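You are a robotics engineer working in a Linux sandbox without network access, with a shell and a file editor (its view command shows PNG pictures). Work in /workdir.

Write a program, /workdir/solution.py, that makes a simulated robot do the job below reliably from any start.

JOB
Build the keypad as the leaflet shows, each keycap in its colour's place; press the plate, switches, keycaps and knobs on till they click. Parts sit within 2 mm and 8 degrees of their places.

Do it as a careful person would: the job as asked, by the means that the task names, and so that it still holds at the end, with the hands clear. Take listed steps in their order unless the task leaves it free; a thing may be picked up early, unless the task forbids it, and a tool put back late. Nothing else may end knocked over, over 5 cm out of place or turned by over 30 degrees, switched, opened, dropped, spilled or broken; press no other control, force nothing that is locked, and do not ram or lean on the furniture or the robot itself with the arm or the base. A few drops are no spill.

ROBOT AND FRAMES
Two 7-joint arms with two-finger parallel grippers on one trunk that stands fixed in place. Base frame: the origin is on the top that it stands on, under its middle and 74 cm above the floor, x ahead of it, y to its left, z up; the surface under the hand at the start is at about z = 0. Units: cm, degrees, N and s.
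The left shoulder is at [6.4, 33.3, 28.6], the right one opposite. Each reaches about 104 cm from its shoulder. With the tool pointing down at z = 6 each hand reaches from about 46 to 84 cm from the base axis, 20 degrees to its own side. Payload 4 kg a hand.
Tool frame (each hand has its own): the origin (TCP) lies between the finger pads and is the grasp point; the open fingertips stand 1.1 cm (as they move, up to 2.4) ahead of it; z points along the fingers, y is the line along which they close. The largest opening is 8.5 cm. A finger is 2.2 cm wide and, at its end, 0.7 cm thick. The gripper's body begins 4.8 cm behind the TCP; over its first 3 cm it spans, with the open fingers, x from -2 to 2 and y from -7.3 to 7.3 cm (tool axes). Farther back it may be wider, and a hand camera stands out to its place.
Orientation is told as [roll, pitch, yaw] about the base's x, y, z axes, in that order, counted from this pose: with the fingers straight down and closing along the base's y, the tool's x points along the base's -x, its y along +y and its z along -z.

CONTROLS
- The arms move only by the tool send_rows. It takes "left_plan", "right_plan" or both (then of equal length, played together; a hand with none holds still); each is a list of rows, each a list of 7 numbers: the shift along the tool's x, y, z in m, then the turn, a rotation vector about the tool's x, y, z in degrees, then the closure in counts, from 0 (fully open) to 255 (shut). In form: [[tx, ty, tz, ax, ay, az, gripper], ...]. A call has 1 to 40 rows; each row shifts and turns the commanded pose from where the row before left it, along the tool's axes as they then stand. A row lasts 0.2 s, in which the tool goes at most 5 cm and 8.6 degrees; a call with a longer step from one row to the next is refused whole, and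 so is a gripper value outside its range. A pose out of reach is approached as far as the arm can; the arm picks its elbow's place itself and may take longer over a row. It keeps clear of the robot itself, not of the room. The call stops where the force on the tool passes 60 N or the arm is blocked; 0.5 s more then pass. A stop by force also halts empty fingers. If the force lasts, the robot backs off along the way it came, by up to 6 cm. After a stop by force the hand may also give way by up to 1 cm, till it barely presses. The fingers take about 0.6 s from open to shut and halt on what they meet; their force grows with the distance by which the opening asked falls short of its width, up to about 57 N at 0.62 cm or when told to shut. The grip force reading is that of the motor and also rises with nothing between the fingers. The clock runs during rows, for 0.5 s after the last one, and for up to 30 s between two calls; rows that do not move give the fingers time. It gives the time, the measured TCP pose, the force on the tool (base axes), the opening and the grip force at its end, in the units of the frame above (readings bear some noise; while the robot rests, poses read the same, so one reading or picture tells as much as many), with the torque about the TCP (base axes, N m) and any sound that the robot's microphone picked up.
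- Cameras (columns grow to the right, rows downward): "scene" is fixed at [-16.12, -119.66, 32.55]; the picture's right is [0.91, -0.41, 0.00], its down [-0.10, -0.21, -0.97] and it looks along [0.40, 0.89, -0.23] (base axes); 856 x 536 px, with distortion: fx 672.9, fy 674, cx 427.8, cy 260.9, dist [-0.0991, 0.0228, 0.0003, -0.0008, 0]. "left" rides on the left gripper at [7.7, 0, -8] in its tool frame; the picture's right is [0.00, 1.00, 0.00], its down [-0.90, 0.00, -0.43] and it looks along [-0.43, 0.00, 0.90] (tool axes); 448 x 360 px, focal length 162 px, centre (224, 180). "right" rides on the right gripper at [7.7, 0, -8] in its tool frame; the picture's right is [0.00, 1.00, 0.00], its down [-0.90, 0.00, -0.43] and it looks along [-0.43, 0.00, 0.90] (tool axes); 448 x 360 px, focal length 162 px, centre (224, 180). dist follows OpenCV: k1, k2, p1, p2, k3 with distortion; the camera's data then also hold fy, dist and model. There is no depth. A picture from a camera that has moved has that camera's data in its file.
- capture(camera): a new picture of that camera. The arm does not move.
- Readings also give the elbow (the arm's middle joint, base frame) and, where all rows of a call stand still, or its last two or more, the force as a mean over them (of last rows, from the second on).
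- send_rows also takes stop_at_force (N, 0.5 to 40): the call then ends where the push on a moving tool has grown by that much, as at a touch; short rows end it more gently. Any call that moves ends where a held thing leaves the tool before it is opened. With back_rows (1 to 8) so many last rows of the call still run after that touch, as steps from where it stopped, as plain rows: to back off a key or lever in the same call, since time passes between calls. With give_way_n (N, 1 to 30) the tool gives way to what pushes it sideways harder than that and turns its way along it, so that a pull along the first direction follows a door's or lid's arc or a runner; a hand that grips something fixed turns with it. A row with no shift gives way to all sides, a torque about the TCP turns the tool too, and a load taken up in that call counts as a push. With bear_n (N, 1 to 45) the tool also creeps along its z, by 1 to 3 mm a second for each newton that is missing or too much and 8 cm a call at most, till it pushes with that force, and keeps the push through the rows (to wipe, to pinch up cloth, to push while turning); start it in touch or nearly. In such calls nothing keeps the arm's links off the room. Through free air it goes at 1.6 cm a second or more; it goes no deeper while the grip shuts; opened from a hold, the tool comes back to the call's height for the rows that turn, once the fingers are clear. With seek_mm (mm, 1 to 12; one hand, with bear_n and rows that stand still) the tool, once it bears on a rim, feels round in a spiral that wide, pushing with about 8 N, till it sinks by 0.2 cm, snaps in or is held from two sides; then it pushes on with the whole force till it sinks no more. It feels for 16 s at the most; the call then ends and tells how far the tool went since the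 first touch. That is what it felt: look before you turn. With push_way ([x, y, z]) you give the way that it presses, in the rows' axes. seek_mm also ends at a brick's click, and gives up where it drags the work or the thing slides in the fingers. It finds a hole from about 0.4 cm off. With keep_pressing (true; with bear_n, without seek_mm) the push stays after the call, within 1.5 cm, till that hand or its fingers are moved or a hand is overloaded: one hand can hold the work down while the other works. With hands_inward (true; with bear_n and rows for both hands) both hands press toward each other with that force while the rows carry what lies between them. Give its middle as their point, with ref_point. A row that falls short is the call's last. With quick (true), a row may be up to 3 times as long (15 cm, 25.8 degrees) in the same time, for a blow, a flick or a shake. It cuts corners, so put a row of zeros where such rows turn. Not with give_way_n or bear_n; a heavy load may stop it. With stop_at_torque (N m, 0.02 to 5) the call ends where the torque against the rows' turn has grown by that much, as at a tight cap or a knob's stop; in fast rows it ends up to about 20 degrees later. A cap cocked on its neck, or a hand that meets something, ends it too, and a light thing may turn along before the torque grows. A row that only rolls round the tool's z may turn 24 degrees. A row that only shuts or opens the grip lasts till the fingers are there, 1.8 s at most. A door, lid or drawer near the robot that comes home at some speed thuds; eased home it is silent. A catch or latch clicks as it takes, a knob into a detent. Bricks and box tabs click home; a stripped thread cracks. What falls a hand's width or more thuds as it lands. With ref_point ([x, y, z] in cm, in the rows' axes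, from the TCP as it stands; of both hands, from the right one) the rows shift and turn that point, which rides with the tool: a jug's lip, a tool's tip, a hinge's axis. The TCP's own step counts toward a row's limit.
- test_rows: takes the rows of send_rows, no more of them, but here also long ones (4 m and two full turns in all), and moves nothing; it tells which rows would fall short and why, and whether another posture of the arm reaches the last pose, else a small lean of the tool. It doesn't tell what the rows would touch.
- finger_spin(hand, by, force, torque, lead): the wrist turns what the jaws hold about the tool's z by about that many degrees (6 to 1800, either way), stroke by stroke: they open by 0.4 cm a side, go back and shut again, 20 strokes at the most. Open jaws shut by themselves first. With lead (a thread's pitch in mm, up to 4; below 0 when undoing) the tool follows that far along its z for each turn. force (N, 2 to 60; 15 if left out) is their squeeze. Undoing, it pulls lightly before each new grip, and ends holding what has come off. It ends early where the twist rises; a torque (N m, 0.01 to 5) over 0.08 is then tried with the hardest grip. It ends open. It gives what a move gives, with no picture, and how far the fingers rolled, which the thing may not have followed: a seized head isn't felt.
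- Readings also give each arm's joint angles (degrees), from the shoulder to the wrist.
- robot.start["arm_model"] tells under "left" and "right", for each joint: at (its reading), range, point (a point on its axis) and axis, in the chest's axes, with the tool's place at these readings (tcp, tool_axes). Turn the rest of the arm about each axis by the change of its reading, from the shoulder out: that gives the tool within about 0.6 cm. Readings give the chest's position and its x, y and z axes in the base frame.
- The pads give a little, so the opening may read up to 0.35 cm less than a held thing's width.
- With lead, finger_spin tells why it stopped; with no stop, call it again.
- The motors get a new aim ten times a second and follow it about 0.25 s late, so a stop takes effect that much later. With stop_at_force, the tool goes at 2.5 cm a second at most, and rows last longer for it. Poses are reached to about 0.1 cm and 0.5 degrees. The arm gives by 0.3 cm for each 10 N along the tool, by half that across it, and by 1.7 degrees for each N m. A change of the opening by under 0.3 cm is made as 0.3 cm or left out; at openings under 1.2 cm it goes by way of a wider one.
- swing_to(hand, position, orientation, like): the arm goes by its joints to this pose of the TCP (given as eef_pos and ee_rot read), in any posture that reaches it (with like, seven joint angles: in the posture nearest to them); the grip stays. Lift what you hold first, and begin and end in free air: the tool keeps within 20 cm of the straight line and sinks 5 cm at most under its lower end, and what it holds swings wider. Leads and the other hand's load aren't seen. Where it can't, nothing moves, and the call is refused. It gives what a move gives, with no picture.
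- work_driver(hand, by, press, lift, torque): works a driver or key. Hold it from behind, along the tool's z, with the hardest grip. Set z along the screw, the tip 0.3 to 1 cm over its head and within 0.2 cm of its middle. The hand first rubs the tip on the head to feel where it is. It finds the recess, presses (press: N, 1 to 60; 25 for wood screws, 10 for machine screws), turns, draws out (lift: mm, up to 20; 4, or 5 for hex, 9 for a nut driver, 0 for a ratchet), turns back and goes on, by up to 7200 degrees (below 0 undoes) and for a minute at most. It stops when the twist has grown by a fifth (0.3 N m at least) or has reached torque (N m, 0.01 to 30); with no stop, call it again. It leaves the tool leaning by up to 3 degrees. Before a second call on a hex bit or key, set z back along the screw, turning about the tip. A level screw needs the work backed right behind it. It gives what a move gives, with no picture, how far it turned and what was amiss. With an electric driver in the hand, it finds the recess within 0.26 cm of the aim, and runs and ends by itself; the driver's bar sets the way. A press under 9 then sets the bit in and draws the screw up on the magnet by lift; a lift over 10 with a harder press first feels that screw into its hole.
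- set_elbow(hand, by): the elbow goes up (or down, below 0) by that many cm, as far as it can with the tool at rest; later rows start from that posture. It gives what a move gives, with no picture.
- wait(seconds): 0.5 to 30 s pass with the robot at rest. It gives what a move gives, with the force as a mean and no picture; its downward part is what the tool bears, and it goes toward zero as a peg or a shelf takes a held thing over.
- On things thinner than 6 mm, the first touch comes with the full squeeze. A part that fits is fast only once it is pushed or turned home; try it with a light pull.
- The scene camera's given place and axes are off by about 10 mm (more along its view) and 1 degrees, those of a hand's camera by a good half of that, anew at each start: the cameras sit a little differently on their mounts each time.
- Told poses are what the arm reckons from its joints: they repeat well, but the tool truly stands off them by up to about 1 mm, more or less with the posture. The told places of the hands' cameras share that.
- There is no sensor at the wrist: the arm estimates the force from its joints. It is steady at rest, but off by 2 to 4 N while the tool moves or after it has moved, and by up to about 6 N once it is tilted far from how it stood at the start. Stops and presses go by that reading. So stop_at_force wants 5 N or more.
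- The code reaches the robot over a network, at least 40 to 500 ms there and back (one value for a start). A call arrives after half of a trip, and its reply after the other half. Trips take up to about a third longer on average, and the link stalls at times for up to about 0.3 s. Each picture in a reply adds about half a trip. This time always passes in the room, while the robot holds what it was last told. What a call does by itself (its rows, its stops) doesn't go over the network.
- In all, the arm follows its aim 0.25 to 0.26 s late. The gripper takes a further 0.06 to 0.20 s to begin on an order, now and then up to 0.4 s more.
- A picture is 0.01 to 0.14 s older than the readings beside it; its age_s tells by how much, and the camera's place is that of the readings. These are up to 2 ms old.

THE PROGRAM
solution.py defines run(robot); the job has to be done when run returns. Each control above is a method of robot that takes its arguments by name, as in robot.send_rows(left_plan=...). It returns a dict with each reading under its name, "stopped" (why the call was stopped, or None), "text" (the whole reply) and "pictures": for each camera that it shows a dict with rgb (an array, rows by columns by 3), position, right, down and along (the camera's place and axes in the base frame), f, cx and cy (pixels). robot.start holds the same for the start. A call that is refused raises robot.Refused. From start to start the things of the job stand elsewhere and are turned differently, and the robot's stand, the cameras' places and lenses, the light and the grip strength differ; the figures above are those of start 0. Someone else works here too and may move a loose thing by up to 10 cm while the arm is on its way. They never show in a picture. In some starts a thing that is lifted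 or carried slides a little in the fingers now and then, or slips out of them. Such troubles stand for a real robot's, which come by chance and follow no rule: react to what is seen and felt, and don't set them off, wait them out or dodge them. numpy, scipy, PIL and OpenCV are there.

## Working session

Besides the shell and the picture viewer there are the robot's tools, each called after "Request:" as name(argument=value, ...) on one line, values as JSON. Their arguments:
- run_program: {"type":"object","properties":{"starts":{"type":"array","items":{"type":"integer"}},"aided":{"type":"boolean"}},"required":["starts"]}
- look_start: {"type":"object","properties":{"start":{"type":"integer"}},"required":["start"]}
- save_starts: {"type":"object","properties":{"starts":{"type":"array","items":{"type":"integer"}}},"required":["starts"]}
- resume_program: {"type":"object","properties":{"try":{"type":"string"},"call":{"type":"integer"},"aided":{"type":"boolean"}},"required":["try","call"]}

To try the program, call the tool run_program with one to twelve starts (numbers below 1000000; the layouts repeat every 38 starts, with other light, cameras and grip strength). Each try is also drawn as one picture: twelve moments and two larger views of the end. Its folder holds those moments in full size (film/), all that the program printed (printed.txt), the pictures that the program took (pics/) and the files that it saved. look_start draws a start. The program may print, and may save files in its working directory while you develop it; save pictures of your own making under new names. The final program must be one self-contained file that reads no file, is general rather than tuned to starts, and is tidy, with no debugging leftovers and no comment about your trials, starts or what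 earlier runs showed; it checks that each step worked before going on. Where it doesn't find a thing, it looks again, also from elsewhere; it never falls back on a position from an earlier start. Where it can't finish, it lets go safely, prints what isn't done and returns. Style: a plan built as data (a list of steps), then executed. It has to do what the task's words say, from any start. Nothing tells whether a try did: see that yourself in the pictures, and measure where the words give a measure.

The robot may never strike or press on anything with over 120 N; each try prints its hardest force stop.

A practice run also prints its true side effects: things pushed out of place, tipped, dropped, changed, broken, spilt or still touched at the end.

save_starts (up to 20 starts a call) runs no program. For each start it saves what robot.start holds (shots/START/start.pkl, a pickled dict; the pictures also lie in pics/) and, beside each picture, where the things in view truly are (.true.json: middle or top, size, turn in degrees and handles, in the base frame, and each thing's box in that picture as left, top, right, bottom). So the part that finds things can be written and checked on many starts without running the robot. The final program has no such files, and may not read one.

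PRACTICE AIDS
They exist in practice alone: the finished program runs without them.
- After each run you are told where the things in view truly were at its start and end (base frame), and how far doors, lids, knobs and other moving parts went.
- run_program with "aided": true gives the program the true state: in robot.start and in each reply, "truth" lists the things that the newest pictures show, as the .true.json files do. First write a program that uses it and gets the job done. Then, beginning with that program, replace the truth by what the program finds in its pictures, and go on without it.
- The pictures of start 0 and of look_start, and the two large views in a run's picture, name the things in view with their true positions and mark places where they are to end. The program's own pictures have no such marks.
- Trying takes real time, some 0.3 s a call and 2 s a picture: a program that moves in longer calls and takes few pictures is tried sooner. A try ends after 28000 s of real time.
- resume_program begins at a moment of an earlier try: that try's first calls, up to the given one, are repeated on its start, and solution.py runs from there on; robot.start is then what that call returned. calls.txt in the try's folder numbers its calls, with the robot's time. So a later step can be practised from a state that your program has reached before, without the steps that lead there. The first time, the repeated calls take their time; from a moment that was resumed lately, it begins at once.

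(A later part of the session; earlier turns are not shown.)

View /workdir/runs/002_start1/pics/000_scene.png

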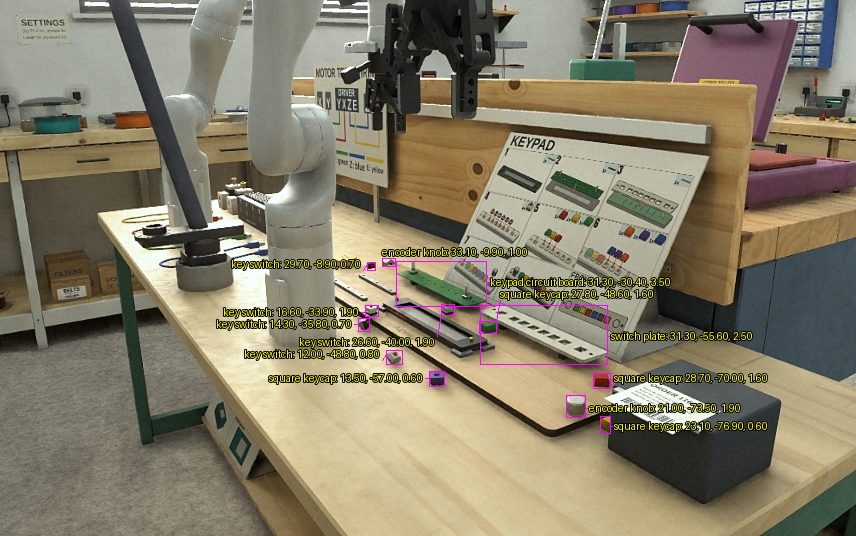

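View /workdir/runs/002_start1/pics/000_right.png

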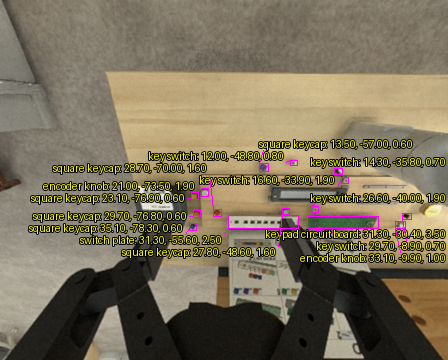

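```bash
cd /workdir; mkdir -p tmp; cat > tab.py <<'E'
import json,sys,pickle
for s in range(int(sys.argv[1]),int(sys.argv[2])):
    d=pickle.load(open(f'shots/{s}/start.pkl','rb'))
    print('== start',s,'L',d['left_eef_pos'],d['left_ee_rot'],'R',d['right_eef_pos'],d['right_ee_rot'],'chest',d['chest position'])
    t=json.load(open(f'shots/{s}/pics/000_scene.true.json'))['things']
    for x in t:
        print('   ',x['name'][:14].ljust(14),x['centre'],x['size'],'yaw',x['yaw'],'tilt',x['tilt'],x['foot_top_z'],{k:v for k,v in x.items() if k not in('name','centre','size','yaw','tilt','foot_top_z','box')} or '')
E
python3 tab.py 0 10
python3 -c "
from PIL import Image
im=Image.open('shots/0/pics/000_scene.png').crop((330,120,790,490)).resize((1380,1110),Image.LANCZOS); im.save('tmp/a.png')
im=Image.open('shots/0/pics/000_right.png').crop((80,0,448,240)).resize((1472,960),Image.LANCZOS); im.save('tmp/b.png')
"
```

```text
== start 0 L [37.18, -5.8, 29.62] [0.0, 0.0, 0.0] R [44.58, -53.34, 33.94] [0.0, -0.1, 0.0] chest [-0.0, -0.0, 28.57]
    keypad circuit [31.3, -30.4, 3.5] [21.4, 4.4, 2.6] yaw -90.0 tilt 0 [2.2, 4.8] 
    switch plate   [31.3, -55.6, 2.5] [21.6, 4.6, 0.5] yaw -90.0 tilt 0 [2.2, 2.7] 
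    key switch     [22.6, -8.4, 0.9] [1.6, 1.6, 1.8] yaw 20.0 tilt 0 [0.0, 1.8] 
    key switch     [18.9, -29.4, 1.9] [1.6, 1.6, 1.8] yaw -61.0 tilt 0 [1.0, 2.8] 
    key switch     [33.1, -15.6, 1.9] [1.6, 1.6, 1.8] yaw 161.0 tilt 0 [1.0, 2.8] 
    key switch     [26.3, -18.1, 1.9] [1.6, 1.6, 1.8] yaw -70.0 tilt 0 [1.0, 2.8] 
    square keycap  [16.5, -49.7, 1.6] [1.8, 1.8, 1.1] yaw -68.0 tilt 0 [1.0, 2.1] 
    square keycap  [14.2, -68.0, 0.9] [1.8, 1.8, 1.1] yaw 16.0 tilt 93 [0.0, 1.8] 
    square keycap  [27.2, -66.4, 1.6] [1.8, 1.8, 1.1] yaw -36.0 tilt 0 [1.0, 2.1] 
    square keycap  [28.3, -41.0, 1.6] [1.8, 1.8, 1.1] yaw 159.0 tilt 0 [1.0, 2.1] 
    square keycap  [16.6, -45.6, 1.6] [1.8, 1.8, 1.1] yaw 161.0 tilt 0 [1.0, 2.1] 
    square keycap  [16.7, -73.8, 1.6] [1.8, 1.8, 1.1] yaw 13.0 tilt 0 [1.0, 2.1] 
    encoder knob   [32.2, -9.3, 0.9] [2.0, 2.0, 1.7] yaw 77.0 tilt 0 [0.0, 1.7] 
    encoder knob   [23.9, -76.8, 1.0] [2.0, 2.0, 1.7] yaw -179.0 tilt 90 [-0.4, 2.4] 
    keypad leaflet [45.4, -43.7, 13.3] [42.0, 19.3, 26.5] yaw -90.0 tilt 0 [0.0, 26.5] 
    badge tin      [27.0, -3.0, 0.9] [4.7, 4.7, 1.7] yaw -100.0 tilt 0 [0.0, 1.7] 
== start 1 L [37.5, -3.0, 26.86] [0.0, 0.0, 0.0] R [6.23, -67.74, 34.42] [0.0, 0.0, 0.0] chest [-0.0, 0.0, 28.6]
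    keypad circuit [31.3, -30.4, 3.5] [21.4, 4.4, 2.6] yaw -90.0 tilt 0 [2.2, 4.8] 
    switch plate   [31.3, -55.6, 2.5] [21.6, 4.6, 0.5] yaw -90.0 tilt 0 [2.2, 2.7] 
    key switch     [26.6, -40.0, 1.9] [1.6, 1.6, 1.8] yaw 83.0 tilt 0 [1.0, 2.8] 
    key switch     [14.3, -35.8, 0.7] [1.6, 1.6, 1.8] yaw -132.0 tilt 107 [-0.3, 1.7] 
    key switch     [12.0, -48.8, 0.8] [1.6, 1.6, 1.8] yaw -80.0 tilt 31 [-0.3, 2.0] 
    key switch     [29.7, -8.9, 0.7] [1.6, 1.6, 1.8] yaw 177.0 tilt 107 [-0.3, 1.7] 
    key switch     [16.6, -33.9, 1.9] [1.6, 1.6, 1.8] yaw 6.0 tilt 0 [1.0, 2.8] 
    key switch     [16.4, -9.7, 0.9] [1.6, 1.6, 1.8] yaw -60.0 tilt 0 [0.0, 1.8] 
    square keycap  [27.8, -48.6, 1.6] [1.8, 1.8, 1.1] yaw -93.0 tilt 0 [1.0, 2.1] 
    square keycap  [23.1, -76.9, 0.6] [1.8, 1.8, 1.1] yaw -92.0 tilt 0 [0.0, 1.1] 
    square keycap  [28.7, -70.0, 1.6] [1.8, 1.8, 1.1] yaw 139.0 tilt 0 [1.0, 2.1] 
    square keycap  [35.1, -78.3, 0.6] [1.8, 1.8, 1.1] yaw -117.0 tilt 0 [0.0, 1.1] 
    square keycap  [13.5, -57.0, 0.6] [1.8, 1.8, 1.1] yaw -119.0 tilt 180 [0.0, 1.1] 
    square keycap  [29.7, -76.8, 0.6] [1.8, 1.8, 1.1] yaw -80.0 tilt 0 [0.0, 1.1] 
    encoder knob   [33.1, -9.9, 1.0] [2.0, 2.0, 1.7] yaw -1.0 tilt 90 [-0.2, 2.2] 
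    encoder knob   [21.0, -73.5, 1.9] [2.0, 2.0, 1.7] yaw -176.0 tilt 0 [1.0, 2.7] 
== start 2 L [37.57, -0.82, 31.13] [0.1, 0.0, -0.1] R [17.41, -65.62, 32.48] [-0.1, 0.0, 0.0] chest [-0.01, -0.01, 28.58]
    keypad circuit [31.3, -30.4, 3.5] [21.4, 4.4, 2.6] yaw -90.0 tilt 0 [2.2, 4.8] 
    switch plate   [31.3, -55.6, 2.5] [21.6, 4.6, 0.5] yaw -90.0 tilt 0 [2.2, 2.7] 
    key switch     [18.3, -9.4, 0.7] [1.6, 1.6, 1.8] yaw -78.0 tilt 118 [-0.4, 1.8] 
    key switch     [17.8, -15.2, 1.9] [1.6, 1.6, 1.8] yaw -129.0 tilt 30 [0.6, 3.3] 
    key switch     [23.0, -17.1, 1.8] [1.6, 1.6, 1.8] yaw 164.0 tilt 31 [0.7, 3.0] 
    key switch     [34.6, -14.5, 1.9] [1.6, 1.6, 1.8] yaw -144.0 tilt 0 [1.0, 2.8] 
    key switch     [38.0, -21.2, 0.8] [1.6, 1.6, 1.8] yaw 19.0 tilt 136 [-0.4, 1.9] 
    key switch     [15.1, -31.8, 0.7] [1.6, 1.6, 1.8] yaw 124.0 tilt 107 [-0.3, 1.7] 
    square keycap  [28.2, -40.1, 1.6] [1.8, 1.8, 1.1] yaw 89.0 tilt 0 [1.0, 2.1] 
    square keycap  [28.0, -65.6, 1.6] [1.8, 1.8, 1.1] yaw -175.0 tilt 0 [1.0, 2.1] 
    square keycap  [31.9, -77.5, 0.6] [1.8, 1.8, 1.1] yaw 91.0 tilt 180 [0.0, 1.1] 
    square keycap  [16.7, -47.4, 1.6] [1.8, 1.8, 1.1] yaw 122.0 tilt 0 [1.0, 2.1] 
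    square keycap  [27.1, -57.8, 1.6] [1.8, 1.8, 1.1] yaw 159.0 tilt 0 [1.0, 2.1] 
    square keycap  [16.4, -68.9, 1.6] [1.8, 1.8, 1.1] yaw -109.0 tilt 0 [1.0, 2.1] 
    encoder knob   [25.3, -11.5, 1.9] [2.0, 2.0, 1.7] yaw 34.0 tilt 0 [1.0, 2.7] 
    encoder knob   [15.0, -53.0, 1.0] [2.0, 2.0, 1.7] yaw 91.0 tilt 90 [-0.1, 2.1] 
== start 3 L [37.6, -0.36, 32.83] [0.0, 0.0, 0.0] R [6.25, -67.74, 33.84] [0.0, 0.0, 0.0] chest [0.02, -0.01, 28.59]
    keypad circuit [31.3, -30.4, 3.5] [21.4, 4.4, 2.6] yaw -90.0 tilt 0 [2.2, 4.8] 
    switch plate   [31.3, -55.6, 2.5] [21.6, 4.6, 0.5] yaw -90.0 tilt 0 [2.2, 2.7] 
    key switch     [16.6, -26.5, 1.9] [1.6, 1.6, 1.8] yaw -96.0 tilt 0 [1.0, 2.8] 
    key switch     [16.7, -8.1, 0.9] [1.6, 1.6, 1.8] yaw 81.0 tilt 0 [0.0, 1.8] 
    key switch     [37.6, -10.8, 0.7] [1.6, 1.6, 1.8] yaw -140.0 tilt 118 [-0.4, 1.8] 
    key switch     [23.0, -9.6, 0.9] [1.6, 1.6, 1.8] yaw 158.0 tilt 0 [0.0, 1.8] 
    key switch     [26.2, -29.0, 1.9] [1.6, 1.6, 1.8] yaw -18.0 tilt 0 [1.0, 2.8] 
    key switch     [17.3, -44.6, 1.9] [1.6, 1.6, 1.8] yaw 4.0 tilt 0 [1.0, 2.8] 
    square keycap  [13.2, -56.0, 0.6] [1.8, 1.8, 1.1] yaw -67.0 tilt 180 [0.0, 1.1] 
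    square keycap  [17.0, -48.3, 1.6] [1.8, 1.8, 1.1] yaw 111.0 tilt 0 [1.0, 2.1] 
    square keycap  [23.6, -76.9, 0.6] [1.8, 1.8, 1.1] yaw 165.0 tilt 0 [0.0, 1.1] 
    square keycap  [17.2, -76.0, 1.0] [1.8, 1.8, 1.1] yaw 69.0 tilt 46 [0.0, 2.1] 
    square keycap  [27.3, -45.0, 1.6] [1.8, 1.8, 1.1] yaw 171.0 tilt 0 [1.0, 2.1] 
    square keycap  [28.6, -40.5, 1.6] [1.8, 1.8, 1.1] yaw -85.0 tilt 0 [1.0, 2.1] 
    encoder knob   [20.8, -24.2, 1.9] [2.0, 2.0, 1.7] yaw 59.0 tilt 0 [1.0, 2.7] 
    encoder knob   [20.6, -63.5, 1.9] [2.0, 2.0, 1.7] yaw 153.0 tilt 0 [1.0, 2.7] 
== start 4 L [36.92, -7.17, 33.14] [-0.1, -0.1, 0.1] R [20.56, -78.13, 25.77] [0.0, 0.0, 0.0] chest [-0.0, 0.01, 28.57]
    keypad circuit [31.3, -30.4, 3.5] [21.4, 4.4, 2.6] yaw -90.0 tilt 0 [2.2, 4.8] 
    switch plate   [31.3, -55.6, 2.5] [21.6, 4.6, 0.5] yaw -90.0 tilt 0 [2.2, 2.7] 
    key switch     [21.3, -26.7, 1.9] [1.6, 1.6, 1.8] yaw 129.0 tilt 0 [1.0, 2.8] 
    key switch     [21.1, -8.5, 0.9] [1.6, 1.6, 1.8] yaw -163.0 tilt 0 [0.0, 1.8] 
    key switch     [17.2, -19.9, 1.9] [1.6, 1.6, 1.8] yaw -101.0 tilt 0 [1.0, 2.8] 
    key switch     [30.1, -8.1, 0.9] [1.6, 1.6, 1.8] yaw -10.0 tilt 0 [0.0, 1.8] 
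    key switch     [26.4, -40.6, 1.9] [1.6, 1.6, 1.8] yaw 125.0 tilt 0 [1.0, 2.8] 
    key switch     [14.4, -32.8, 0.7] [1.6, 1.6, 1.8] yaw 144.0 tilt 107 [-0.3, 1.7] 
    square keycap  [15.2, -47.6, 1.0] [1.8, 1.8, 1.1] yaw 1.0 tilt 44 [0.0, 2.0] 
    square keycap  [27.1, -76.7, 0.6] [1.8, 1.8, 1.1] yaw 130.0 tilt 0 [0.0, 1.1] 
    square keycap  [15.3, -74.9, 1.0] [1.8, 1.8, 1.1] yaw -164.0 tilt 38 [0.0, 2.0] 
    square keycap  [26.4, -51.0, 1.6] [1.8, 1.8, 1.1] yaw 151.0 tilt 0 [1.0, 2.1] 
    square keycap  [26.3, -34.0, 1.6] [1.8, 1.8, 1.1] yaw 76.0 tilt 0 [1.0, 2.1] 
    square keycap  [24.5, -66.5, 1.6] [1.8, 1.8, 1.1] yaw -69.0 tilt 0 [1.0, 2.1] 
    encoder knob   [34.9, -14.1, 1.9] [2.0, 2.0, 1.7] yaw -170.0 tilt 0 [1.0, 2.7] 
    encoder knob   [20.1, -56.7, 1.9] [2.0, 2.0, 1.7] yaw 171.0 tilt 0 [1.0, 2.7] 
== start 5 L [37.55, -1.93, 35.44] [-0.1, -0.1, 0.0] R [6.22, -67.71, 35.18] [0.0, 0.0, -0.1] chest [-0.01, 0.01, 28.58]
    keypad circuit [31.3, -30.4, 3.5] [21.4, 4.4, 2.6] yaw -90.0 tilt 0 [2.2, 4.8] 
    switch plate   [31.3, -55.6, 2.5] [21.6, 4.6, 0.5] yaw -90.0 tilt 0 [2.2, 2.7] 
    key switch     [37.4, -15.0, 0.7] [1.6, 1.6, 1.8] yaw -90.0 tilt 107 [-0.3, 1.7] 
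    key switch     [28.7, -15.4, 1.9] [1.6, 1.6, 1.8] yaw 61.0 tilt 0 [1.0, 2.8] 
    key switch     [26.3, -22.0, 1.9] [1.6, 1.6, 1.8] yaw 72.0 tilt 0 [1.0, 2.8] 
    key switch     [28.4, -9.3, 0.9] [1.6, 1.6, 1.8] yaw -113.0 tilt 0 [0.0, 1.8] 
    key switch     [26.9, -42.0, 1.9] [1.6, 1.6, 1.8] yaw 94.0 tilt 0 [1.0, 2.8] 
    key switch     [10.2, -25.3, 0.8] [1.6, 1.6, 1.8] yaw -166.0 tilt 136 [-0.4, 1.9] 
    square keycap  [16.8, -68.3, 1.6] [1.8, 1.8, 1.1] yaw -60.0 tilt 0 [1.0, 2.1] 
    square keycap  [27.1, -77.0, 0.6] [1.8, 1.8, 1.1] yaw 147.0 tilt 0 [0.0, 1.1] 
    square keycap  [18.6, -74.7, 1.6] [1.8, 1.8, 1.1] yaw 64.0 tilt 0 [1.0, 2.1] 
    square keycap  [25.2, -69.8, 1.6] [1.8, 1.8, 1.1] yaw -91.0 tilt 0 [1.0, 2.1] 
    square keycap  [27.2, -54.4, 1.6] [1.8, 1.8, 1.1] yaw 71.0 tilt 0 [1.0, 2.1] 
    square keycap  [27.1, -33.9, 1.6] [1.8, 1.8, 1.1] yaw 151.0 tilt 0 [1.0, 2.1] 
    encoder knob   [14.7, -40.4, 1.2] [2.0, 2.0, 1.7] yaw -122.0 tilt 32 [-0.2, 2.7] 
    encoder knob   [33.0, -76.3, 0.9] [2.0, 2.0, 1.7] yaw 74.0 tilt 0 [0.0, 1.7] 
== start 6 L [37.19, -5.76, 30.14] [0.0, 0.0, 0.0] R [37.33, -39.49, 31.62] [-0.1, 0.0, -0.1] chest [-0.01, -0.0, 28.59]
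    keypad circuit [31.3, -30.4, 3.5] [21.4, 4.4, 2.6] yaw -90.0 tilt 0 [2.2, 4.8] 
    switch plate   [31.3, -55.6, 2.5] [21.6, 4.6, 0.5] yaw -90.0 tilt 0 [2.2, 2.7] 
    key switch     [26.5, -8.6, 0.9] [1.6, 1.6, 1.8] yaw -33.0 tilt 0 [0.0, 1.8] 
    key switch     [22.5, -26.6, 1.9] [1.6, 1.6, 1.8] yaw -148.0 tilt 0 [1.0, 2.8] 
    key switch     [37.4, -18.0, 0.7] [1.6, 1.6, 1.8] yaw -41.0 tilt 107 [-0.3, 1.7] 
    key switch     [19.0, -16.7, 2.5] [1.6, 1.6, 1.8] yaw 11.0 tilt 0 [1.6, 3.4] 
    key switch     [29.8, -11.3, 1.9] [1.6, 1.6, 1.8] yaw -173.0 tilt 0 [1.0, 2.8] 
    key switch     [14.0, -35.6, 0.7] [1.6, 1.6, 1.8] yaw -170.0 tilt 107 [-0.3, 1.7] 
    square keycap  [30.3, -38.8, 1.6] [1.8, 1.8, 1.1] yaw 133.0 tilt 0 [1.0, 2.1] 
    square keycap  [33.0, -76.9, 0.6] [1.8, 1.8, 1.1] yaw 85.0 tilt 0 [0.0, 1.1] 
    square keycap  [26.8, -44.7, 1.6] [1.8, 1.8, 1.1] yaw 65.0 tilt 0 [1.0, 2.1] 
    square keycap  [25.5, -62.9, 1.6] [1.8, 1.8, 1.1] yaw -19.0 tilt 0 [1.0, 2.1] 
    square keycap  [14.8, -68.4, 1.0] [1.8, 1.8, 1.1] yaw -127.0 tilt 26 [0.0, 2.1] 
    square keycap  [31.9, -73.0, 1.6] [1.8, 1.8, 1.1] yaw 75.0 tilt 0 [1.0, 2.1] 
    encoder knob   [24.0, -13.1, 1.9] [2.0, 2.0, 1.7] yaw -157.0 tilt 0 [1.0, 2.7] 
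    encoder knob   [28.5, -77.0, 0.9] [2.0, 2.0, 1.7] yaw 82.0 tilt 0 [0.0, 1.7] 
== start 7 L [37.64, -0.25, 27.99] [0.0, 0.0, 0.0] R [6.22, -67.67, 34.43] [0.0, 0.0, 0.1] chest [-0.02, 0.0, 28.58]
    keypad circuit [31.3, -30.4, 3.5] [21.4, 4.4, 2.6] yaw -90.0 tilt 0 [2.2, 4.8] 
    switch plate   [31.3, -55.6, 2.5] [21.6, 4.6, 0.5] yaw -90.0 tilt 0 [2.2, 2.7] 
    key switch     [34.0, -9.4, 0.9] [1.6, 1.6, 1.8] yaw -18.0 tilt 0 [0.0, 1.8] 
    key switch     [25.9, -26.0, 1.9] [1.6, 1.6, 1.8] yaw 53.0 tilt 23 [0.6, 3.2] 
    key switch     [16.8, -44.5, 1.9] [1.6, 1.6, 1.8] yaw 77.0 tilt 0 [1.0, 2.8] 
    key switch     [28.1, -15.5, 1.9] [1.6, 1.6, 1.8] yaw -141.0 tilt 0 [1.0, 2.8] 
    key switch     [27.2, -11.7, 1.9] [1.6, 1.6, 1.8] yaw -149.0 tilt 0 [1.0, 2.8] 
    key switch     [12.1, -49.0, 0.7] [1.6, 1.6, 1.8] yaw 60.0 tilt 107 [-0.3, 1.7] 
    square keycap  [28.7, -74.7, 1.6] [1.8, 1.8, 1.1] yaw 41.0 tilt 0 [1.0, 2.1] 
    square keycap  [27.6, -60.3, 1.6] [1.8, 1.8, 1.1] yaw 147.0 tilt 0 [1.0, 2.1] 
    square keycap  [32.8, -72.8, 1.6] [1.8, 1.8, 1.1] yaw -29.0 tilt 0 [1.0, 2.1] 
    square keycap  [28.5, -69.2, 1.6] [1.8, 1.8, 1.1] yaw -96.0 tilt 0 [1.0, 2.1] 
    square keycap  [24.0, -73.4, 1.6] [1.8, 1.8, 1.1] yaw 160.0 tilt 0 [1.0, 2.1] 
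    square keycap  [18.4, -71.2, 1.6] [1.8, 1.8, 1.1] yaw 28.0 tilt 0 [1.0, 2.1] 
    encoder knob   [20.2, -13.5, 1.9] [2.0, 2.0, 1.7] yaw 84.0 tilt 0 [1.0, 2.7] 
    encoder knob   [36.1, -66.9, 0.9] [2.0, 2.0, 1.7] yaw 18.0 tilt 0 [0.0, 1.7] 
== start 8 L [36.93, -7.15, 32.02] [0.2, 0.1, -0.1] R [6.24, -67.64, 33.27] [-0.1, 0.1, 0.1] chest [0.02, 0.0, 28.58]
    keypad circuit [31.3, -30.4, 3.5] [21.4, 4.4, 2.6] yaw -90.0 tilt 0 [2.2, 4.8] 
    switch plate   [31.3, -55.6, 2.5] [21.6, 4.6, 0.5] yaw -90.0 tilt 0 [2.2, 2.7] 
    key switch     [36.1, -20.2, 0.8] [1.6, 1.6, 1.8] yaw -2.0 tilt 31 [-0.3, 2.0] 
    key switch     [22.5, -22.3, 1.9] [1.6, 1.6, 1.8] yaw -105.0 tilt 0 [1.0, 2.8] 
    key switch     [13.8, -43.7, 0.7] [1.6, 1.6, 1.8] yaw 110.0 tilt 118 [-0.4, 1.8] 
    key switch     [18.2, -8.3, 0.8] [1.6, 1.6, 1.8] yaw 83.0 tilt 31 [-0.3, 2.0] 
    key switch     [13.2, -22.1, 0.7] [1.6, 1.6, 1.8] yaw -68.0 tilt 107 [-0.3, 1.7] 
    key switch     [13.9, -50.1, 0.7] [1.6, 1.6, 1.8] yaw -157.0 tilt 118 [-0.4, 1.8] 
    square keycap  [27.8, -74.5, 1.6] [1.8, 1.8, 1.1] yaw -71.0 tilt 0 [1.0, 2.1] 
    square keycap  [28.5, -38.7, 1.6] [1.8, 1.8, 1.1] yaw -26.0 tilt 0 [1.0, 2.1] 
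    square keycap  [24.1, -76.3, 0.9] [1.8, 1.8, 1.1] yaw -167.0 tilt 93 [0.0, 1.8] 
    square keycap  [35.9, -74.2, 1.0] [1.8, 1.8, 1.1] yaw 93.0 tilt 38 [0.0, 2.0] 
    square keycap  [34.6, -77.9, 0.6] [1.8, 1.8, 1.1] yaw 7.0 tilt 0 [0.0, 1.1] 
    square keycap  [24.7, -64.3, 1.6] [1.8, 1.8, 1.1] yaw 88.0 tilt 0 [1.0, 2.1] 
    encoder knob   [31.9, -9.6, 0.9] [2.0, 2.0, 1.7] yaw -11.0 tilt 0 [0.0, 1.7] 
    encoder knob   [17.8, -67.9, 1.9] [2.0, 2.0, 1.7] yaw 138.0 tilt 0 [1.0, 2.7] 
== start 9 L [37.36, -4.41, 32.34] [0.0, 0.0, 0.0] R [20.67, -78.2, 28.43] [0.0, 0.0, 0.0] chest [0.01, 0.02, 28.57]
    keypad circuit [31.3, -30.4, 3.5] [21.4, 4.4, 2.6] yaw -90.0 tilt 0 [2.2, 4.8] 
    switch plate   [31.3, -55.6, 2.5] [21.6, 4.6, 0.5] yaw -90.0 tilt 0 [2.2, 2.7] 
    key switch     [31.6, -15.8, 1.9] [1.6, 1.6, 1.8] yaw 93.0 tilt 0 [1.0, 2.8] 
    key switch     [17.2, -27.1, 1.9] [1.6, 1.6, 1.8] yaw 19.0 tilt 0 [1.0, 2.8] 
    key switch     [29.1, -13.0, 1.9] [1.6, 1.6, 1.8] yaw 95.0 tilt 0 [1.0, 2.8] 
    key switch     [14.6, -21.2, 0.8] [1.6, 1.6, 1.8] yaw -99.0 tilt 54 [-0.3, 2.0] 
    key switch     [26.9, -23.7, 1.9] [1.6, 1.6, 1.8] yaw -166.0 tilt 0 [1.0, 2.8] 
    key switch     [17.6, -56.2, 1.9] [1.6, 1.6, 1.8] yaw -56.0 tilt 0 [1.0, 2.8] 
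    square keycap  [28.8, -34.8, 1.6] [1.8, 1.8, 1.1] yaw 156.0 tilt 0 [1.0, 2.1] 
    square keycap  [27.2, -69.6, 1.6] [1.8, 1.8, 1.1] yaw -106.0 tilt 0 [1.0, 2.1] 
    square keycap  [16.4, -72.9, 1.6] [1.8, 1.8, 1.1] yaw 55.0 tilt 0 [1.0, 2.1] 
    square keycap  [27.9, -76.8, 0.6] [1.8, 1.8, 1.1] yaw -95.0 tilt 0 [0.0, 1.1] 
    square keycap  [31.9, -40.8, 1.6] [1.8, 1.8, 1.1] yaw -139.0 tilt 0 [1.0, 2.1] 
    square keycap  [30.7, -69.8, 1.6] [1.8, 1.8, 1.1] yaw 108.0 tilt 0 [1.0, 2.1] 
    encoder knob   [21.2, -29.7, 1.9] [2.0, 2.0, 1.7] yaw 4.0 tilt 0 [1.0, 2.7] 
    encoder knob   [16.4, -46.3, 1.9] [2.0, 2.0, 1.7] yaw -128.0 tilt 0 [1.0, 2.7] 
```

View /workdir/tmp/a.png

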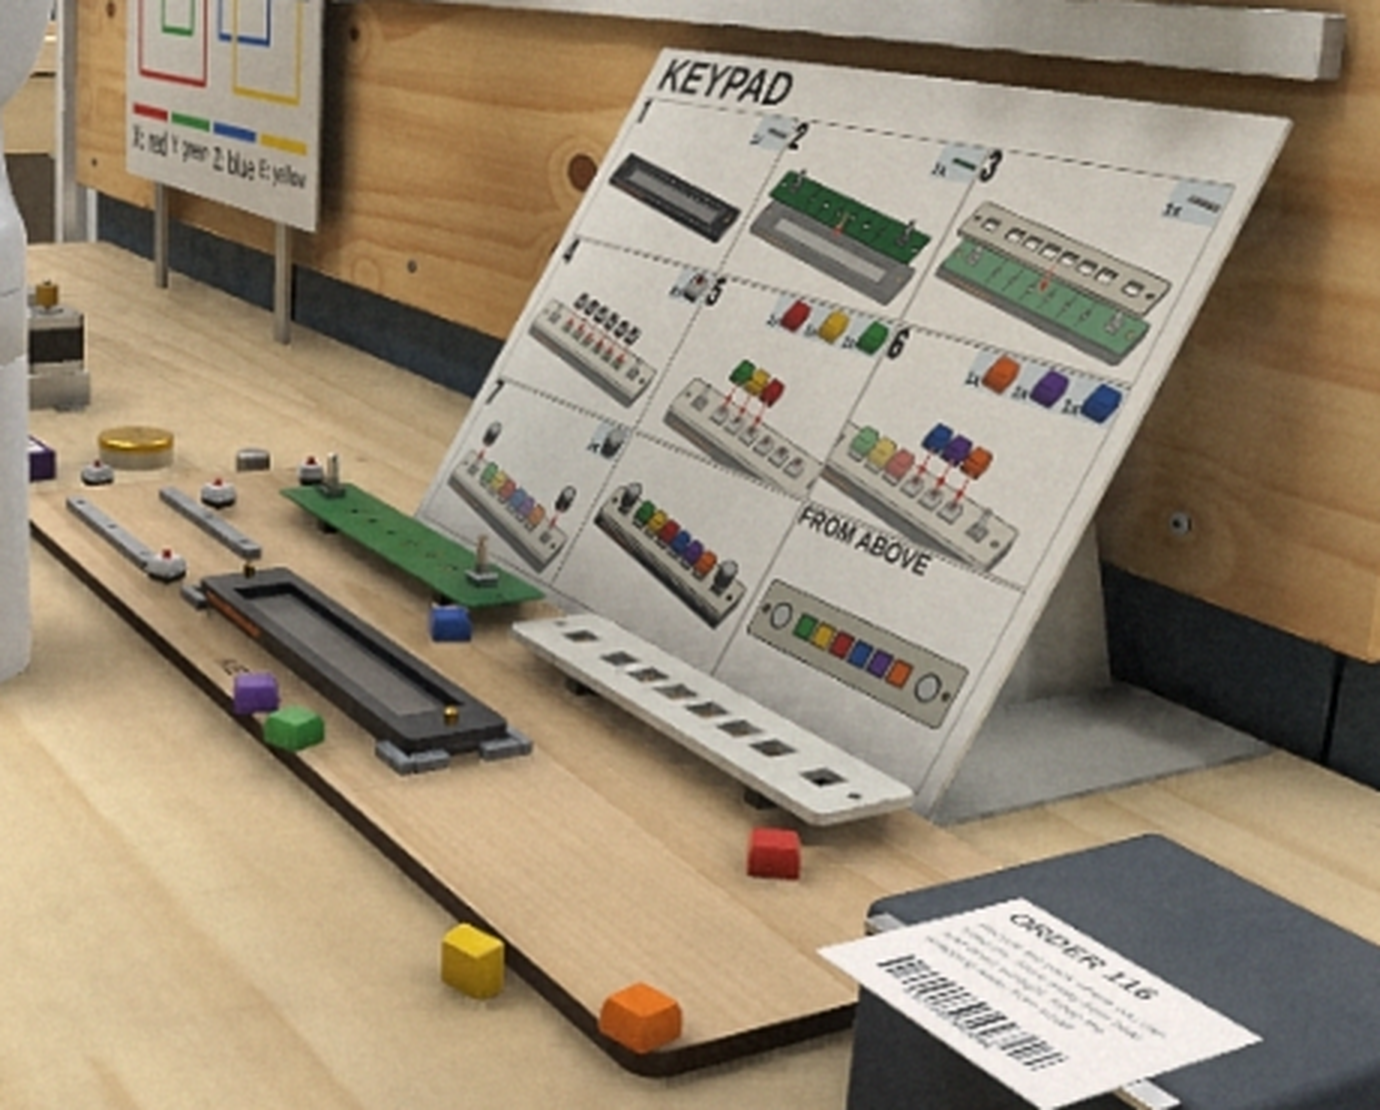

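View /workdir/tmp/b.png

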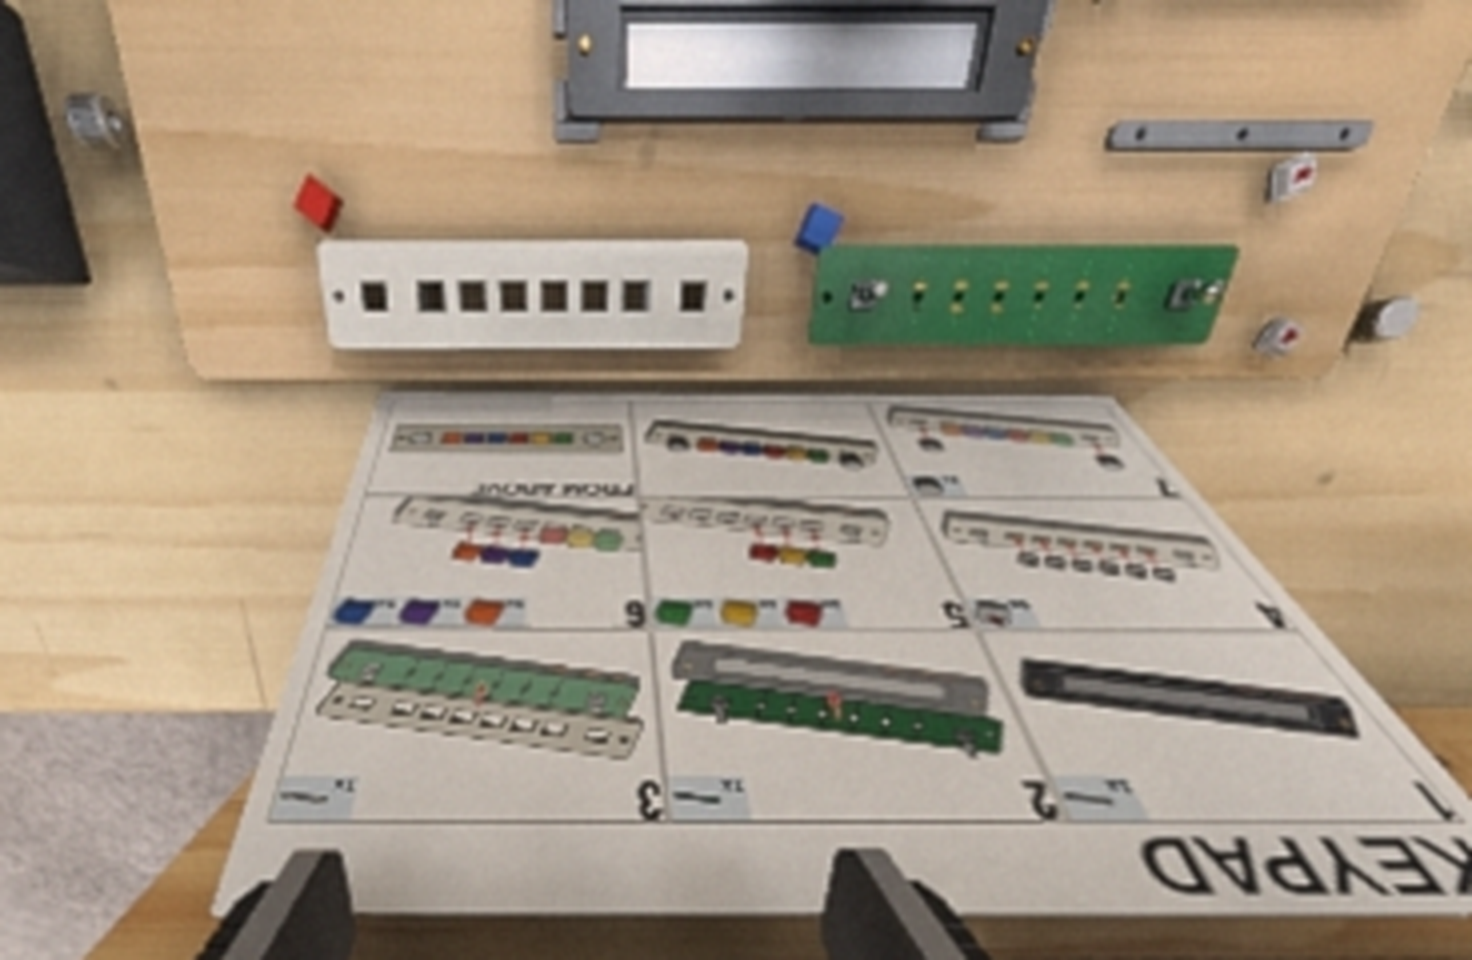

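Request:
save_starts(starts=[20,21,22,23,24,25,26,27,28,29,30,31,32,33,34,35,36,37,38,39])

```text
shots/20: start.pkl, pics/000_scene.true.json, pics/000_right.true.json, pics/000_left.true.json
shots/21: start.pkl, pics/000_scene.true.json, pics/000_right.true.json, pics/000_left.true.json
shots/22: start.pkl, pics/000_scene.true.json, pics/000_right.true.json, pics/000_left.true.json
shots/23: start.pkl, pics/000_scene.true.json, pics/000_right.true.json, pics/000_left.true.json
shots/24: start.pkl, pics/000_scene.true.json, pics/000_right.true.json, pics/000_left.true.json
shots/25: start.pkl, pics/000_scene.true.json, pics/000_right.true.json, pics/000_left.true.json
shots/26: start.pkl, pics/000_scene.true.json, pics/000_right.true.json, pics/000_left.true.json
shots/27: start.pkl, pics/000_scene.true.json, pics/000_right.true.json, pics/000_left.true.json
shots/28: start.pkl, pics/000_scene.true.json, pics/000_right.true.json, pics/000_left.true.json
shots/29: start.pkl, pics/000_scene.true.json, pics/000_right.true.json, pics/000_left.true.json
shots/30: start.pkl, pics/000_scene.true.json, pics/000_right.true.json, pics/000_left.true.json
shots/31: start.pkl, pics/000_scene.true.json, pics/000_right.true.json, pics/000_left.true.json
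shots/32: start.pkl, pics/000_scene.true.json, pics/000_right.true.json, pics/000_left.true.json
shots/33: start.pkl, pics/000_scene.true.json, pics/000_right.true.json, pics/000_left.true.json
shots/34: start.pkl, pics/000_scene.true.json, pics/000_right.true.json, pics/000_left.true.json
shots/35: start.pkl, pics/000_scene.true.json, pics/000_right.true.json, pics/000_left.true.json
shots/36: start.pkl, pics/000_scene.true.json, pics/000_right.true.json, pics/000_left.true.json
shots/37: start.pkl, pics/000_scene.true.json, pics/000_right.true.json, pics/000_left.true.json
shots/38: start.pkl, pics/000_scene.true.json, pics/000_right.true.json, pics/000_left.true.json
shots/39: start.pkl, pics/000_scene.true.json, pics/000_right.true.json, pics/000_left.true.json
```

```bash
cd /workdir; cat > tab2.py <<'E'
import json,sys,pickle
import numpy as np
for s in range(0,40):
    d=pickle.load(open(f'shots/{s}/start.pkl','rb'))
    T={}
    for c in ('scene','left','right'):
        for x in json.load(open(f'shots/{s}/pics/000_{c}.true.json'))['things']:
            T[(x['name'],tuple(x['centre']))]=x
    t=list(T.values())
    def f(n): return ' '.join(f"{x['tilt']:3d}" for x in t if x['name']==n)
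    print(s,'| sw',f('key switch'),'| cap',f('square keycap'),'| knob',f('encoder knob'),'|',[(x['name'][:9],x['centre'],x['yaw']) for x in t if x['name'] not in('key switch','square keycap','encoder knob') and tuple(x['centre']) not in [(31.3,-30.4,3.5),(31.3,-55.6,2.5)]], d['right_eef_pos'])
E
python3 tab2.py
```

```text
0 | sw   0   0   0   0 | cap   0  93   0   0   0   0 | knob   0  90 | [('keypad le', [45.4, -43.7, 13.3], -90.0), ('badge tin', [27.0, -3.0, 0.9], -100.0)] [44.58, -53.34, 33.94]
1 | sw   0 107  31 107   0   0 | cap   0   0   0   0 180   0 | knob  90   0 | [] [6.23, -67.74, 34.42]
2 | sw 118  30  31   0 136 107 | cap   0   0 180   0   0   0 | knob   0  90 | [] [17.41, -65.62, 32.48]
3 | sw   0   0 118   0   0   0 | cap 180   0   0  46   0   0 | knob   0   0 | [] [6.25, -67.74, 33.84]
4 | sw   0   0   0   0   0 107 | cap  44   0  38   0   0   0 | knob   0   0 | [] [20.56, -78.13, 25.77]
5 | sw 107   0   0   0   0 136 | cap   0   0   0   0   0   0 | knob  32   0 | [] [6.22, -67.71, 35.18]
6 | sw   0   0 107   0   0 107 | cap   0   0   0   0  26   0 | knob   0   0 | [] [37.33, -39.49, 31.62]
7 | sw   0  23   0   0   0 107 | cap   0   0   0   0   0   0 | knob   0   0 | [] [6.22, -67.67, 34.43]
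8 | sw  31   0 118  31 107 118 | cap   0   0  93  38   0   0 | knob   0   0 | [] [6.24, -67.64, 33.27]
9 | sw   0   0   0  54   0   0 | cap   0   0   0   0   0   0 | knob   0   0 | [] [20.67, -78.2, 28.43]
10 | sw   0 118  75   0   0   0 | cap   0   0 113   0   0   0 | knob   0 | [('address l', [19.8, -85.5, 7.5], -90.0)] [7.03, -80.55, 30.55]
11 | sw   0  23   0  31   0 118 | cap 180   0   0   0   0   0 | knob   0   0 | [] [6.71, -80.48, 26.22]
12 | sw  31 107   0   0   0   0 | cap  93   0   0   0   0 | knob   0   0 | [('address l', [19.8, -85.5, 7.5], -90.0)] [17.25, -66.09, 33.25]
13 | sw   0   0   0   0 118   0 | cap   0   0   0   0   0 180 | knob  90   0 | [] [6.82, -80.53, 26.36]
14 | sw   0   0   0  31   0 107 | cap   0   0   0   0   0   0 | knob   0   0 | [] [20.77, -78.21, 27.69]
15 | sw 118   0  49  31 107   0 | cap   0   0   0   0   0   0 | knob   0  32 | [] [41.9, -61.76, 29.47]
16 | sw   0  75   0 107   0   0 | cap 180   0   0 180   0   0 | knob   0  90 | [] [6.67, -80.45, 25.04]
17 | sw   0   0   0 136 | cap   0 180   0   0   0   0 | knob   0   0 | [('keypad le', [45.0, -43.0, 13.3], -90.0), ('keypad ki', [25.5, -43.0, 1.1], -90.0)] [44.88, -51.99, 27.55]
18 | sw   0   0   0   0   0   0 | cap   0   0   0 180   0 | knob  90   0 | [('badge tin', [27.0, -3.0, 0.9], -100.0)] [16.64, -66.21, 33.78]
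19 | sw  31  31  75 136 136 107 | cap   0 113 180   0   0   0 | knob   0   0 | [] [6.14, -67.71, 35.37]
20 | sw 118   0 107  34   0 | cap   0   0   0   0   0 180 | knob   0   0 | [('address l', [19.8, -85.5, 7.5], -90.0)] [6.97, -80.58, 30.56]
21 | sw  31  31   0   0   0 | cap   0   0   0   0   0   0 | knob  34   0 | [('address l', [19.8, -85.5, 7.5], -90.0)] [20.86, -78.17, 28.52]
22 | sw   0   0   0   0   0   0 | cap   0 180   0   0   0   0 | knob  32   0 | [] [6.16, -67.67, 34.1]
23 | sw   0   0   0   0   0   0 | cap   0   0   0   0   0   0 | knob   0   0 | [] [6.87, -80.55, 30.27]
24 | sw   0   0  75   0   0   0 | cap   0   0   0   0  93   0 | knob   0   0 | [] [6.19, -67.65, 32.88]
25 | sw 118   0   0   0  31   0 | cap   0  26   0   0   0   0 | knob  90   0 | [] [42.21, -52.94, 26.95]
26 | sw 118 114   0   0   0   0 | cap   0   0  45   0   0   0 | knob   0  90 | [] [20.54, -78.11, 24.99]
27 | sw   0   0 107   0   0   0 | cap   0   0   0   0   0   0 | knob   0   0 | [] [20.52, -78.06, 25.07]
28 | sw   0   0  31   0   0  31 | cap  37   0  26   0   0 | knob   0   0 | [('badge tin', [27.0, -3.0, 0.9], -100.0)] [16.75, -66.28, 32.32]
29 | sw   0   0   0 107 107 118 | cap   0  93   0   0   0   0 | knob  90   0 | [] [6.87, -80.65, 30.89]
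30 | sw   0   0   0   0   0 | cap   0   0   0   0   0   0 | knob   0   0 | [('keypad le', [45.0, -43.0, 13.3], -90.0)] [42.33, -64.7, 27.12]
31 | sw   0 118   0   0   0 | cap   0   0   0   0   0   0 | knob   0   0 | [('keypad le', [45.9, -41.9, 13.3], -90.0)] [41.0, -46.18, 29.87]
32 | sw 118 118   0   0 136   0 | cap   0   0   0   0   0   0 | knob   0   0 | [] [16.74, -66.23, 33.95]
33 | sw  31   0   0   0   0   0 | cap   0   0 113   0 180   0 | knob   0  90 | [('keypad ci', [31.3, -25.4, 3.5], -90.0), ('switch pl', [31.3, -50.6, 2.5], -90.0)] [16.96, -66.24, 31.53]
34 | sw 107 107   0  75   0 107 | cap 180   0  36   0   0   0 | knob  90  90 | [] [16.7, -66.25, 35.64]
35 | sw 107   0   0   0   0 | cap   0   0   0   0   0   0 | knob  90  90 | [('address l', [19.8, -85.5, 7.5], -90.0)] [20.49, -78.08, 25.17]
36 | sw   0 118   0   0  75  31 | cap 113   0   0   0   0 | knob   0   0 | [('address l', [19.8, -85.5, 7.5], -90.0)] [20.58, -78.15, 30.07]
37 | sw   0  22   0  75 118  27 | cap   0   0   0   0   0   0 | knob  90   0 | [] [6.2, -67.7, 34.68]
38 | sw   0   0   0   0 | cap   0  93   0   0   0   0 | knob   0  90 | [('badge tin', [27.0, -3.0, 0.9], -100.0), ('dice pack', [19.0, -3.0, 0.9], -86.0)] [6.17, -67.62, 34.72]
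39 | sw   0 107  31 107   0   0 | cap   0   0   0   0 180   0 | knob  90   0 | [] [6.94, -80.55, 30.08]
```

```bash
cd /workdir; python3 -c "
from PIL import Image, ImageDraw
W=Image.new('RGB',(4*460,4*340))
for i,s in enumerate([2,3,4,5,6,8,10,13,16,17,19,25,30,31,33,34]):
    im=Image.open(f'shots/{s}/pics/000_scene.png').crop((310,130,770,470))
    ImageDraw.Draw(im).text((5,5),str(s),fill=(255,0,0))
    W.paste(im,(i%4*460,i//4*340))
W.save('tmp/a.png')
"; python3 tab.py 17 18; python3 tab.py 33 34; cat shots/17/pics/000_right.true.json | python3 -m json.tool | grep -A22 'keypad ki' | tr -d ' \n'
```

```text
== start 17 L [45.25, -8.25, 33.71] [0.0, 0.0, 0.0] R [44.88, -51.99, 27.55] [0.0, 0.0, 0.0] chest [0.01, 0.01, 28.56]
    keypad circuit [31.3, -30.4, 3.5] [21.4, 4.4, 2.6] yaw -90.0 tilt 0 [2.2, 4.8] 
    switch plate   [31.3, -55.6, 2.5] [21.6, 4.6, 0.5] yaw -90.0 tilt 0 [2.2, 2.7] 
    key switch     [28.6, -11.2, 1.9] [1.6, 1.6, 1.8] yaw -40.0 tilt 0 [1.0, 2.8] 
    key switch     [25.7, -29.3, 1.9] [1.6, 1.6, 1.8] yaw -41.0 tilt 0 [1.0, 2.8] 
    key switch     [29.0, -16.3, 1.9] [1.6, 1.6, 1.8] yaw 64.0 tilt 0 [1.0, 2.8] 
    key switch     [37.3, -13.3, 0.8] [1.6, 1.6, 1.8] yaw -168.0 tilt 136 [-0.4, 1.9] 
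    square keycap  [19.1, -74.0, 1.6] [1.8, 1.8, 1.1] yaw -12.0 tilt 0 [1.0, 2.1] 
    square keycap  [13.3, -52.4, 0.6] [1.8, 1.8, 1.1] yaw -105.0 tilt 180 [0.0, 1.1] 
    square keycap  [27.8, -43.2, 1.6] [1.8, 1.8, 1.1] yaw -21.0 tilt 0 [1.0, 2.1] 
    square keycap  [32.9, -74.0, 1.6] [1.8, 1.8, 1.1] yaw -149.0 tilt 0 [1.0, 2.1] 
    square keycap  [26.5, -53.7, 1.6] [1.8, 1.8, 1.1] yaw 116.0 tilt 0 [1.0, 2.1] 
    square keycap  [14.9, -78.3, 0.6] [1.8, 1.8, 1.1] yaw -37.0 tilt 0 [0.0, 1.1] 
    encoder knob   [17.1, -36.3, 1.9] [2.0, 2.0, 1.7] yaw -2.0 tilt 0 [1.0, 2.7] 
    encoder knob   [22.9, -65.9, 1.9] [2.0, 2.0, 1.7] yaw -23.0 tilt 0 [1.0, 2.7] 
    keypad leaflet [45.0, -43.0, 13.3] [42.0, 19.3, 26.5] yaw -90.0 tilt 0 [0.0, 26.5] 
    keypad kit boa [25.5, -43.0, 1.1] [64.0, 19.0, 2.2] yaw -90.0 tilt 0 [0.0, 2.2] 
== start 33 L [36.88, -7.38, 33.14] [0.0, 0.0, 0.0] R [16.96, -66.24, 31.53] [0.0, 0.0, 0.0] chest [0.0, 0.01, 28.59]
    keypad circuit [31.3, -25.4, 3.5] [21.4, 4.4, 2.6] yaw -90.0 tilt 0 [2.2, 4.8] 
    switch plate   [31.3, -50.6, 2.5] [21.6, 4.6, 0.5] yaw -90.0 tilt 0 [2.2, 2.7] 
    key switch     [36.1, -7.6, 0.8] [1.6, 1.6, 1.8] yaw -105.0 tilt 31 [-0.3, 2.0] 
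    key switch     [30.4, -9.5, 1.9] [1.6, 1.6, 1.8] yaw -130.0 tilt 0 [1.0, 2.8] 
    key switch     [14.9, -3.0, 0.9] [1.6, 1.6, 1.8] yaw 135.0 tilt 0 [0.0, 1.8] 
    key switch     [23.1, -7.9, 1.9] [1.6, 1.6, 1.8] yaw -157.0 tilt 0 [1.0, 2.8] 
    key switch     [27.6, -2.8, 0.9] [1.6, 1.6, 1.8] yaw -28.0 tilt 0 [0.0, 1.8] 
    key switch     [22.1, -4.1, 0.9] [1.6, 1.6, 1.8] yaw -163.0 tilt 0 [0.0, 1.8] 
    square keycap  [15.2, -72.5, 0.6] [1.8, 1.8, 1.1] yaw -20.0 tilt 0 [0.0, 1.1] 
    square keycap  [23.8, -60.9, 1.6] [1.8, 1.8, 1.1] yaw 156.0 tilt 0 [1.0, 2.1] 
    square keycap  [24.6, -71.5, 0.9] [1.8, 1.8, 1.1] yaw -166.0 tilt 113 [-0.1, 2.0] 
    square keycap  [28.0, -32.7, 1.6] [1.8, 1.8, 1.1] yaw -43.0 tilt 0 [1.0, 2.1] 
    square keycap  [27.0, -72.2, 0.6] [1.8, 1.8, 1.1] yaw 174.0 tilt 180 [0.0, 1.1] 
    square keycap  [24.4, -65.3, 1.6] [1.8, 1.8, 1.1] yaw -91.0 tilt 0 [1.0, 2.1] 
    encoder knob   [18.1, -24.3, 1.9] [2.0, 2.0, 1.7] yaw 116.0 tilt 0 [1.0, 2.7] 
    encoder knob   [31.5, -71.3, 1.0] [2.0, 2.0, 1.7] yaw 179.0 tilt 90 [-0.2, 2.2] 
"name":"keypadkitboard","centre":[25.5,-43.0,1.1],"size":[64.0,19.0,2.2],"yaw":-90.0,"tilt":0,"foot_top_z":[0.0,2.2],"box":[75,0,448,93]
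```

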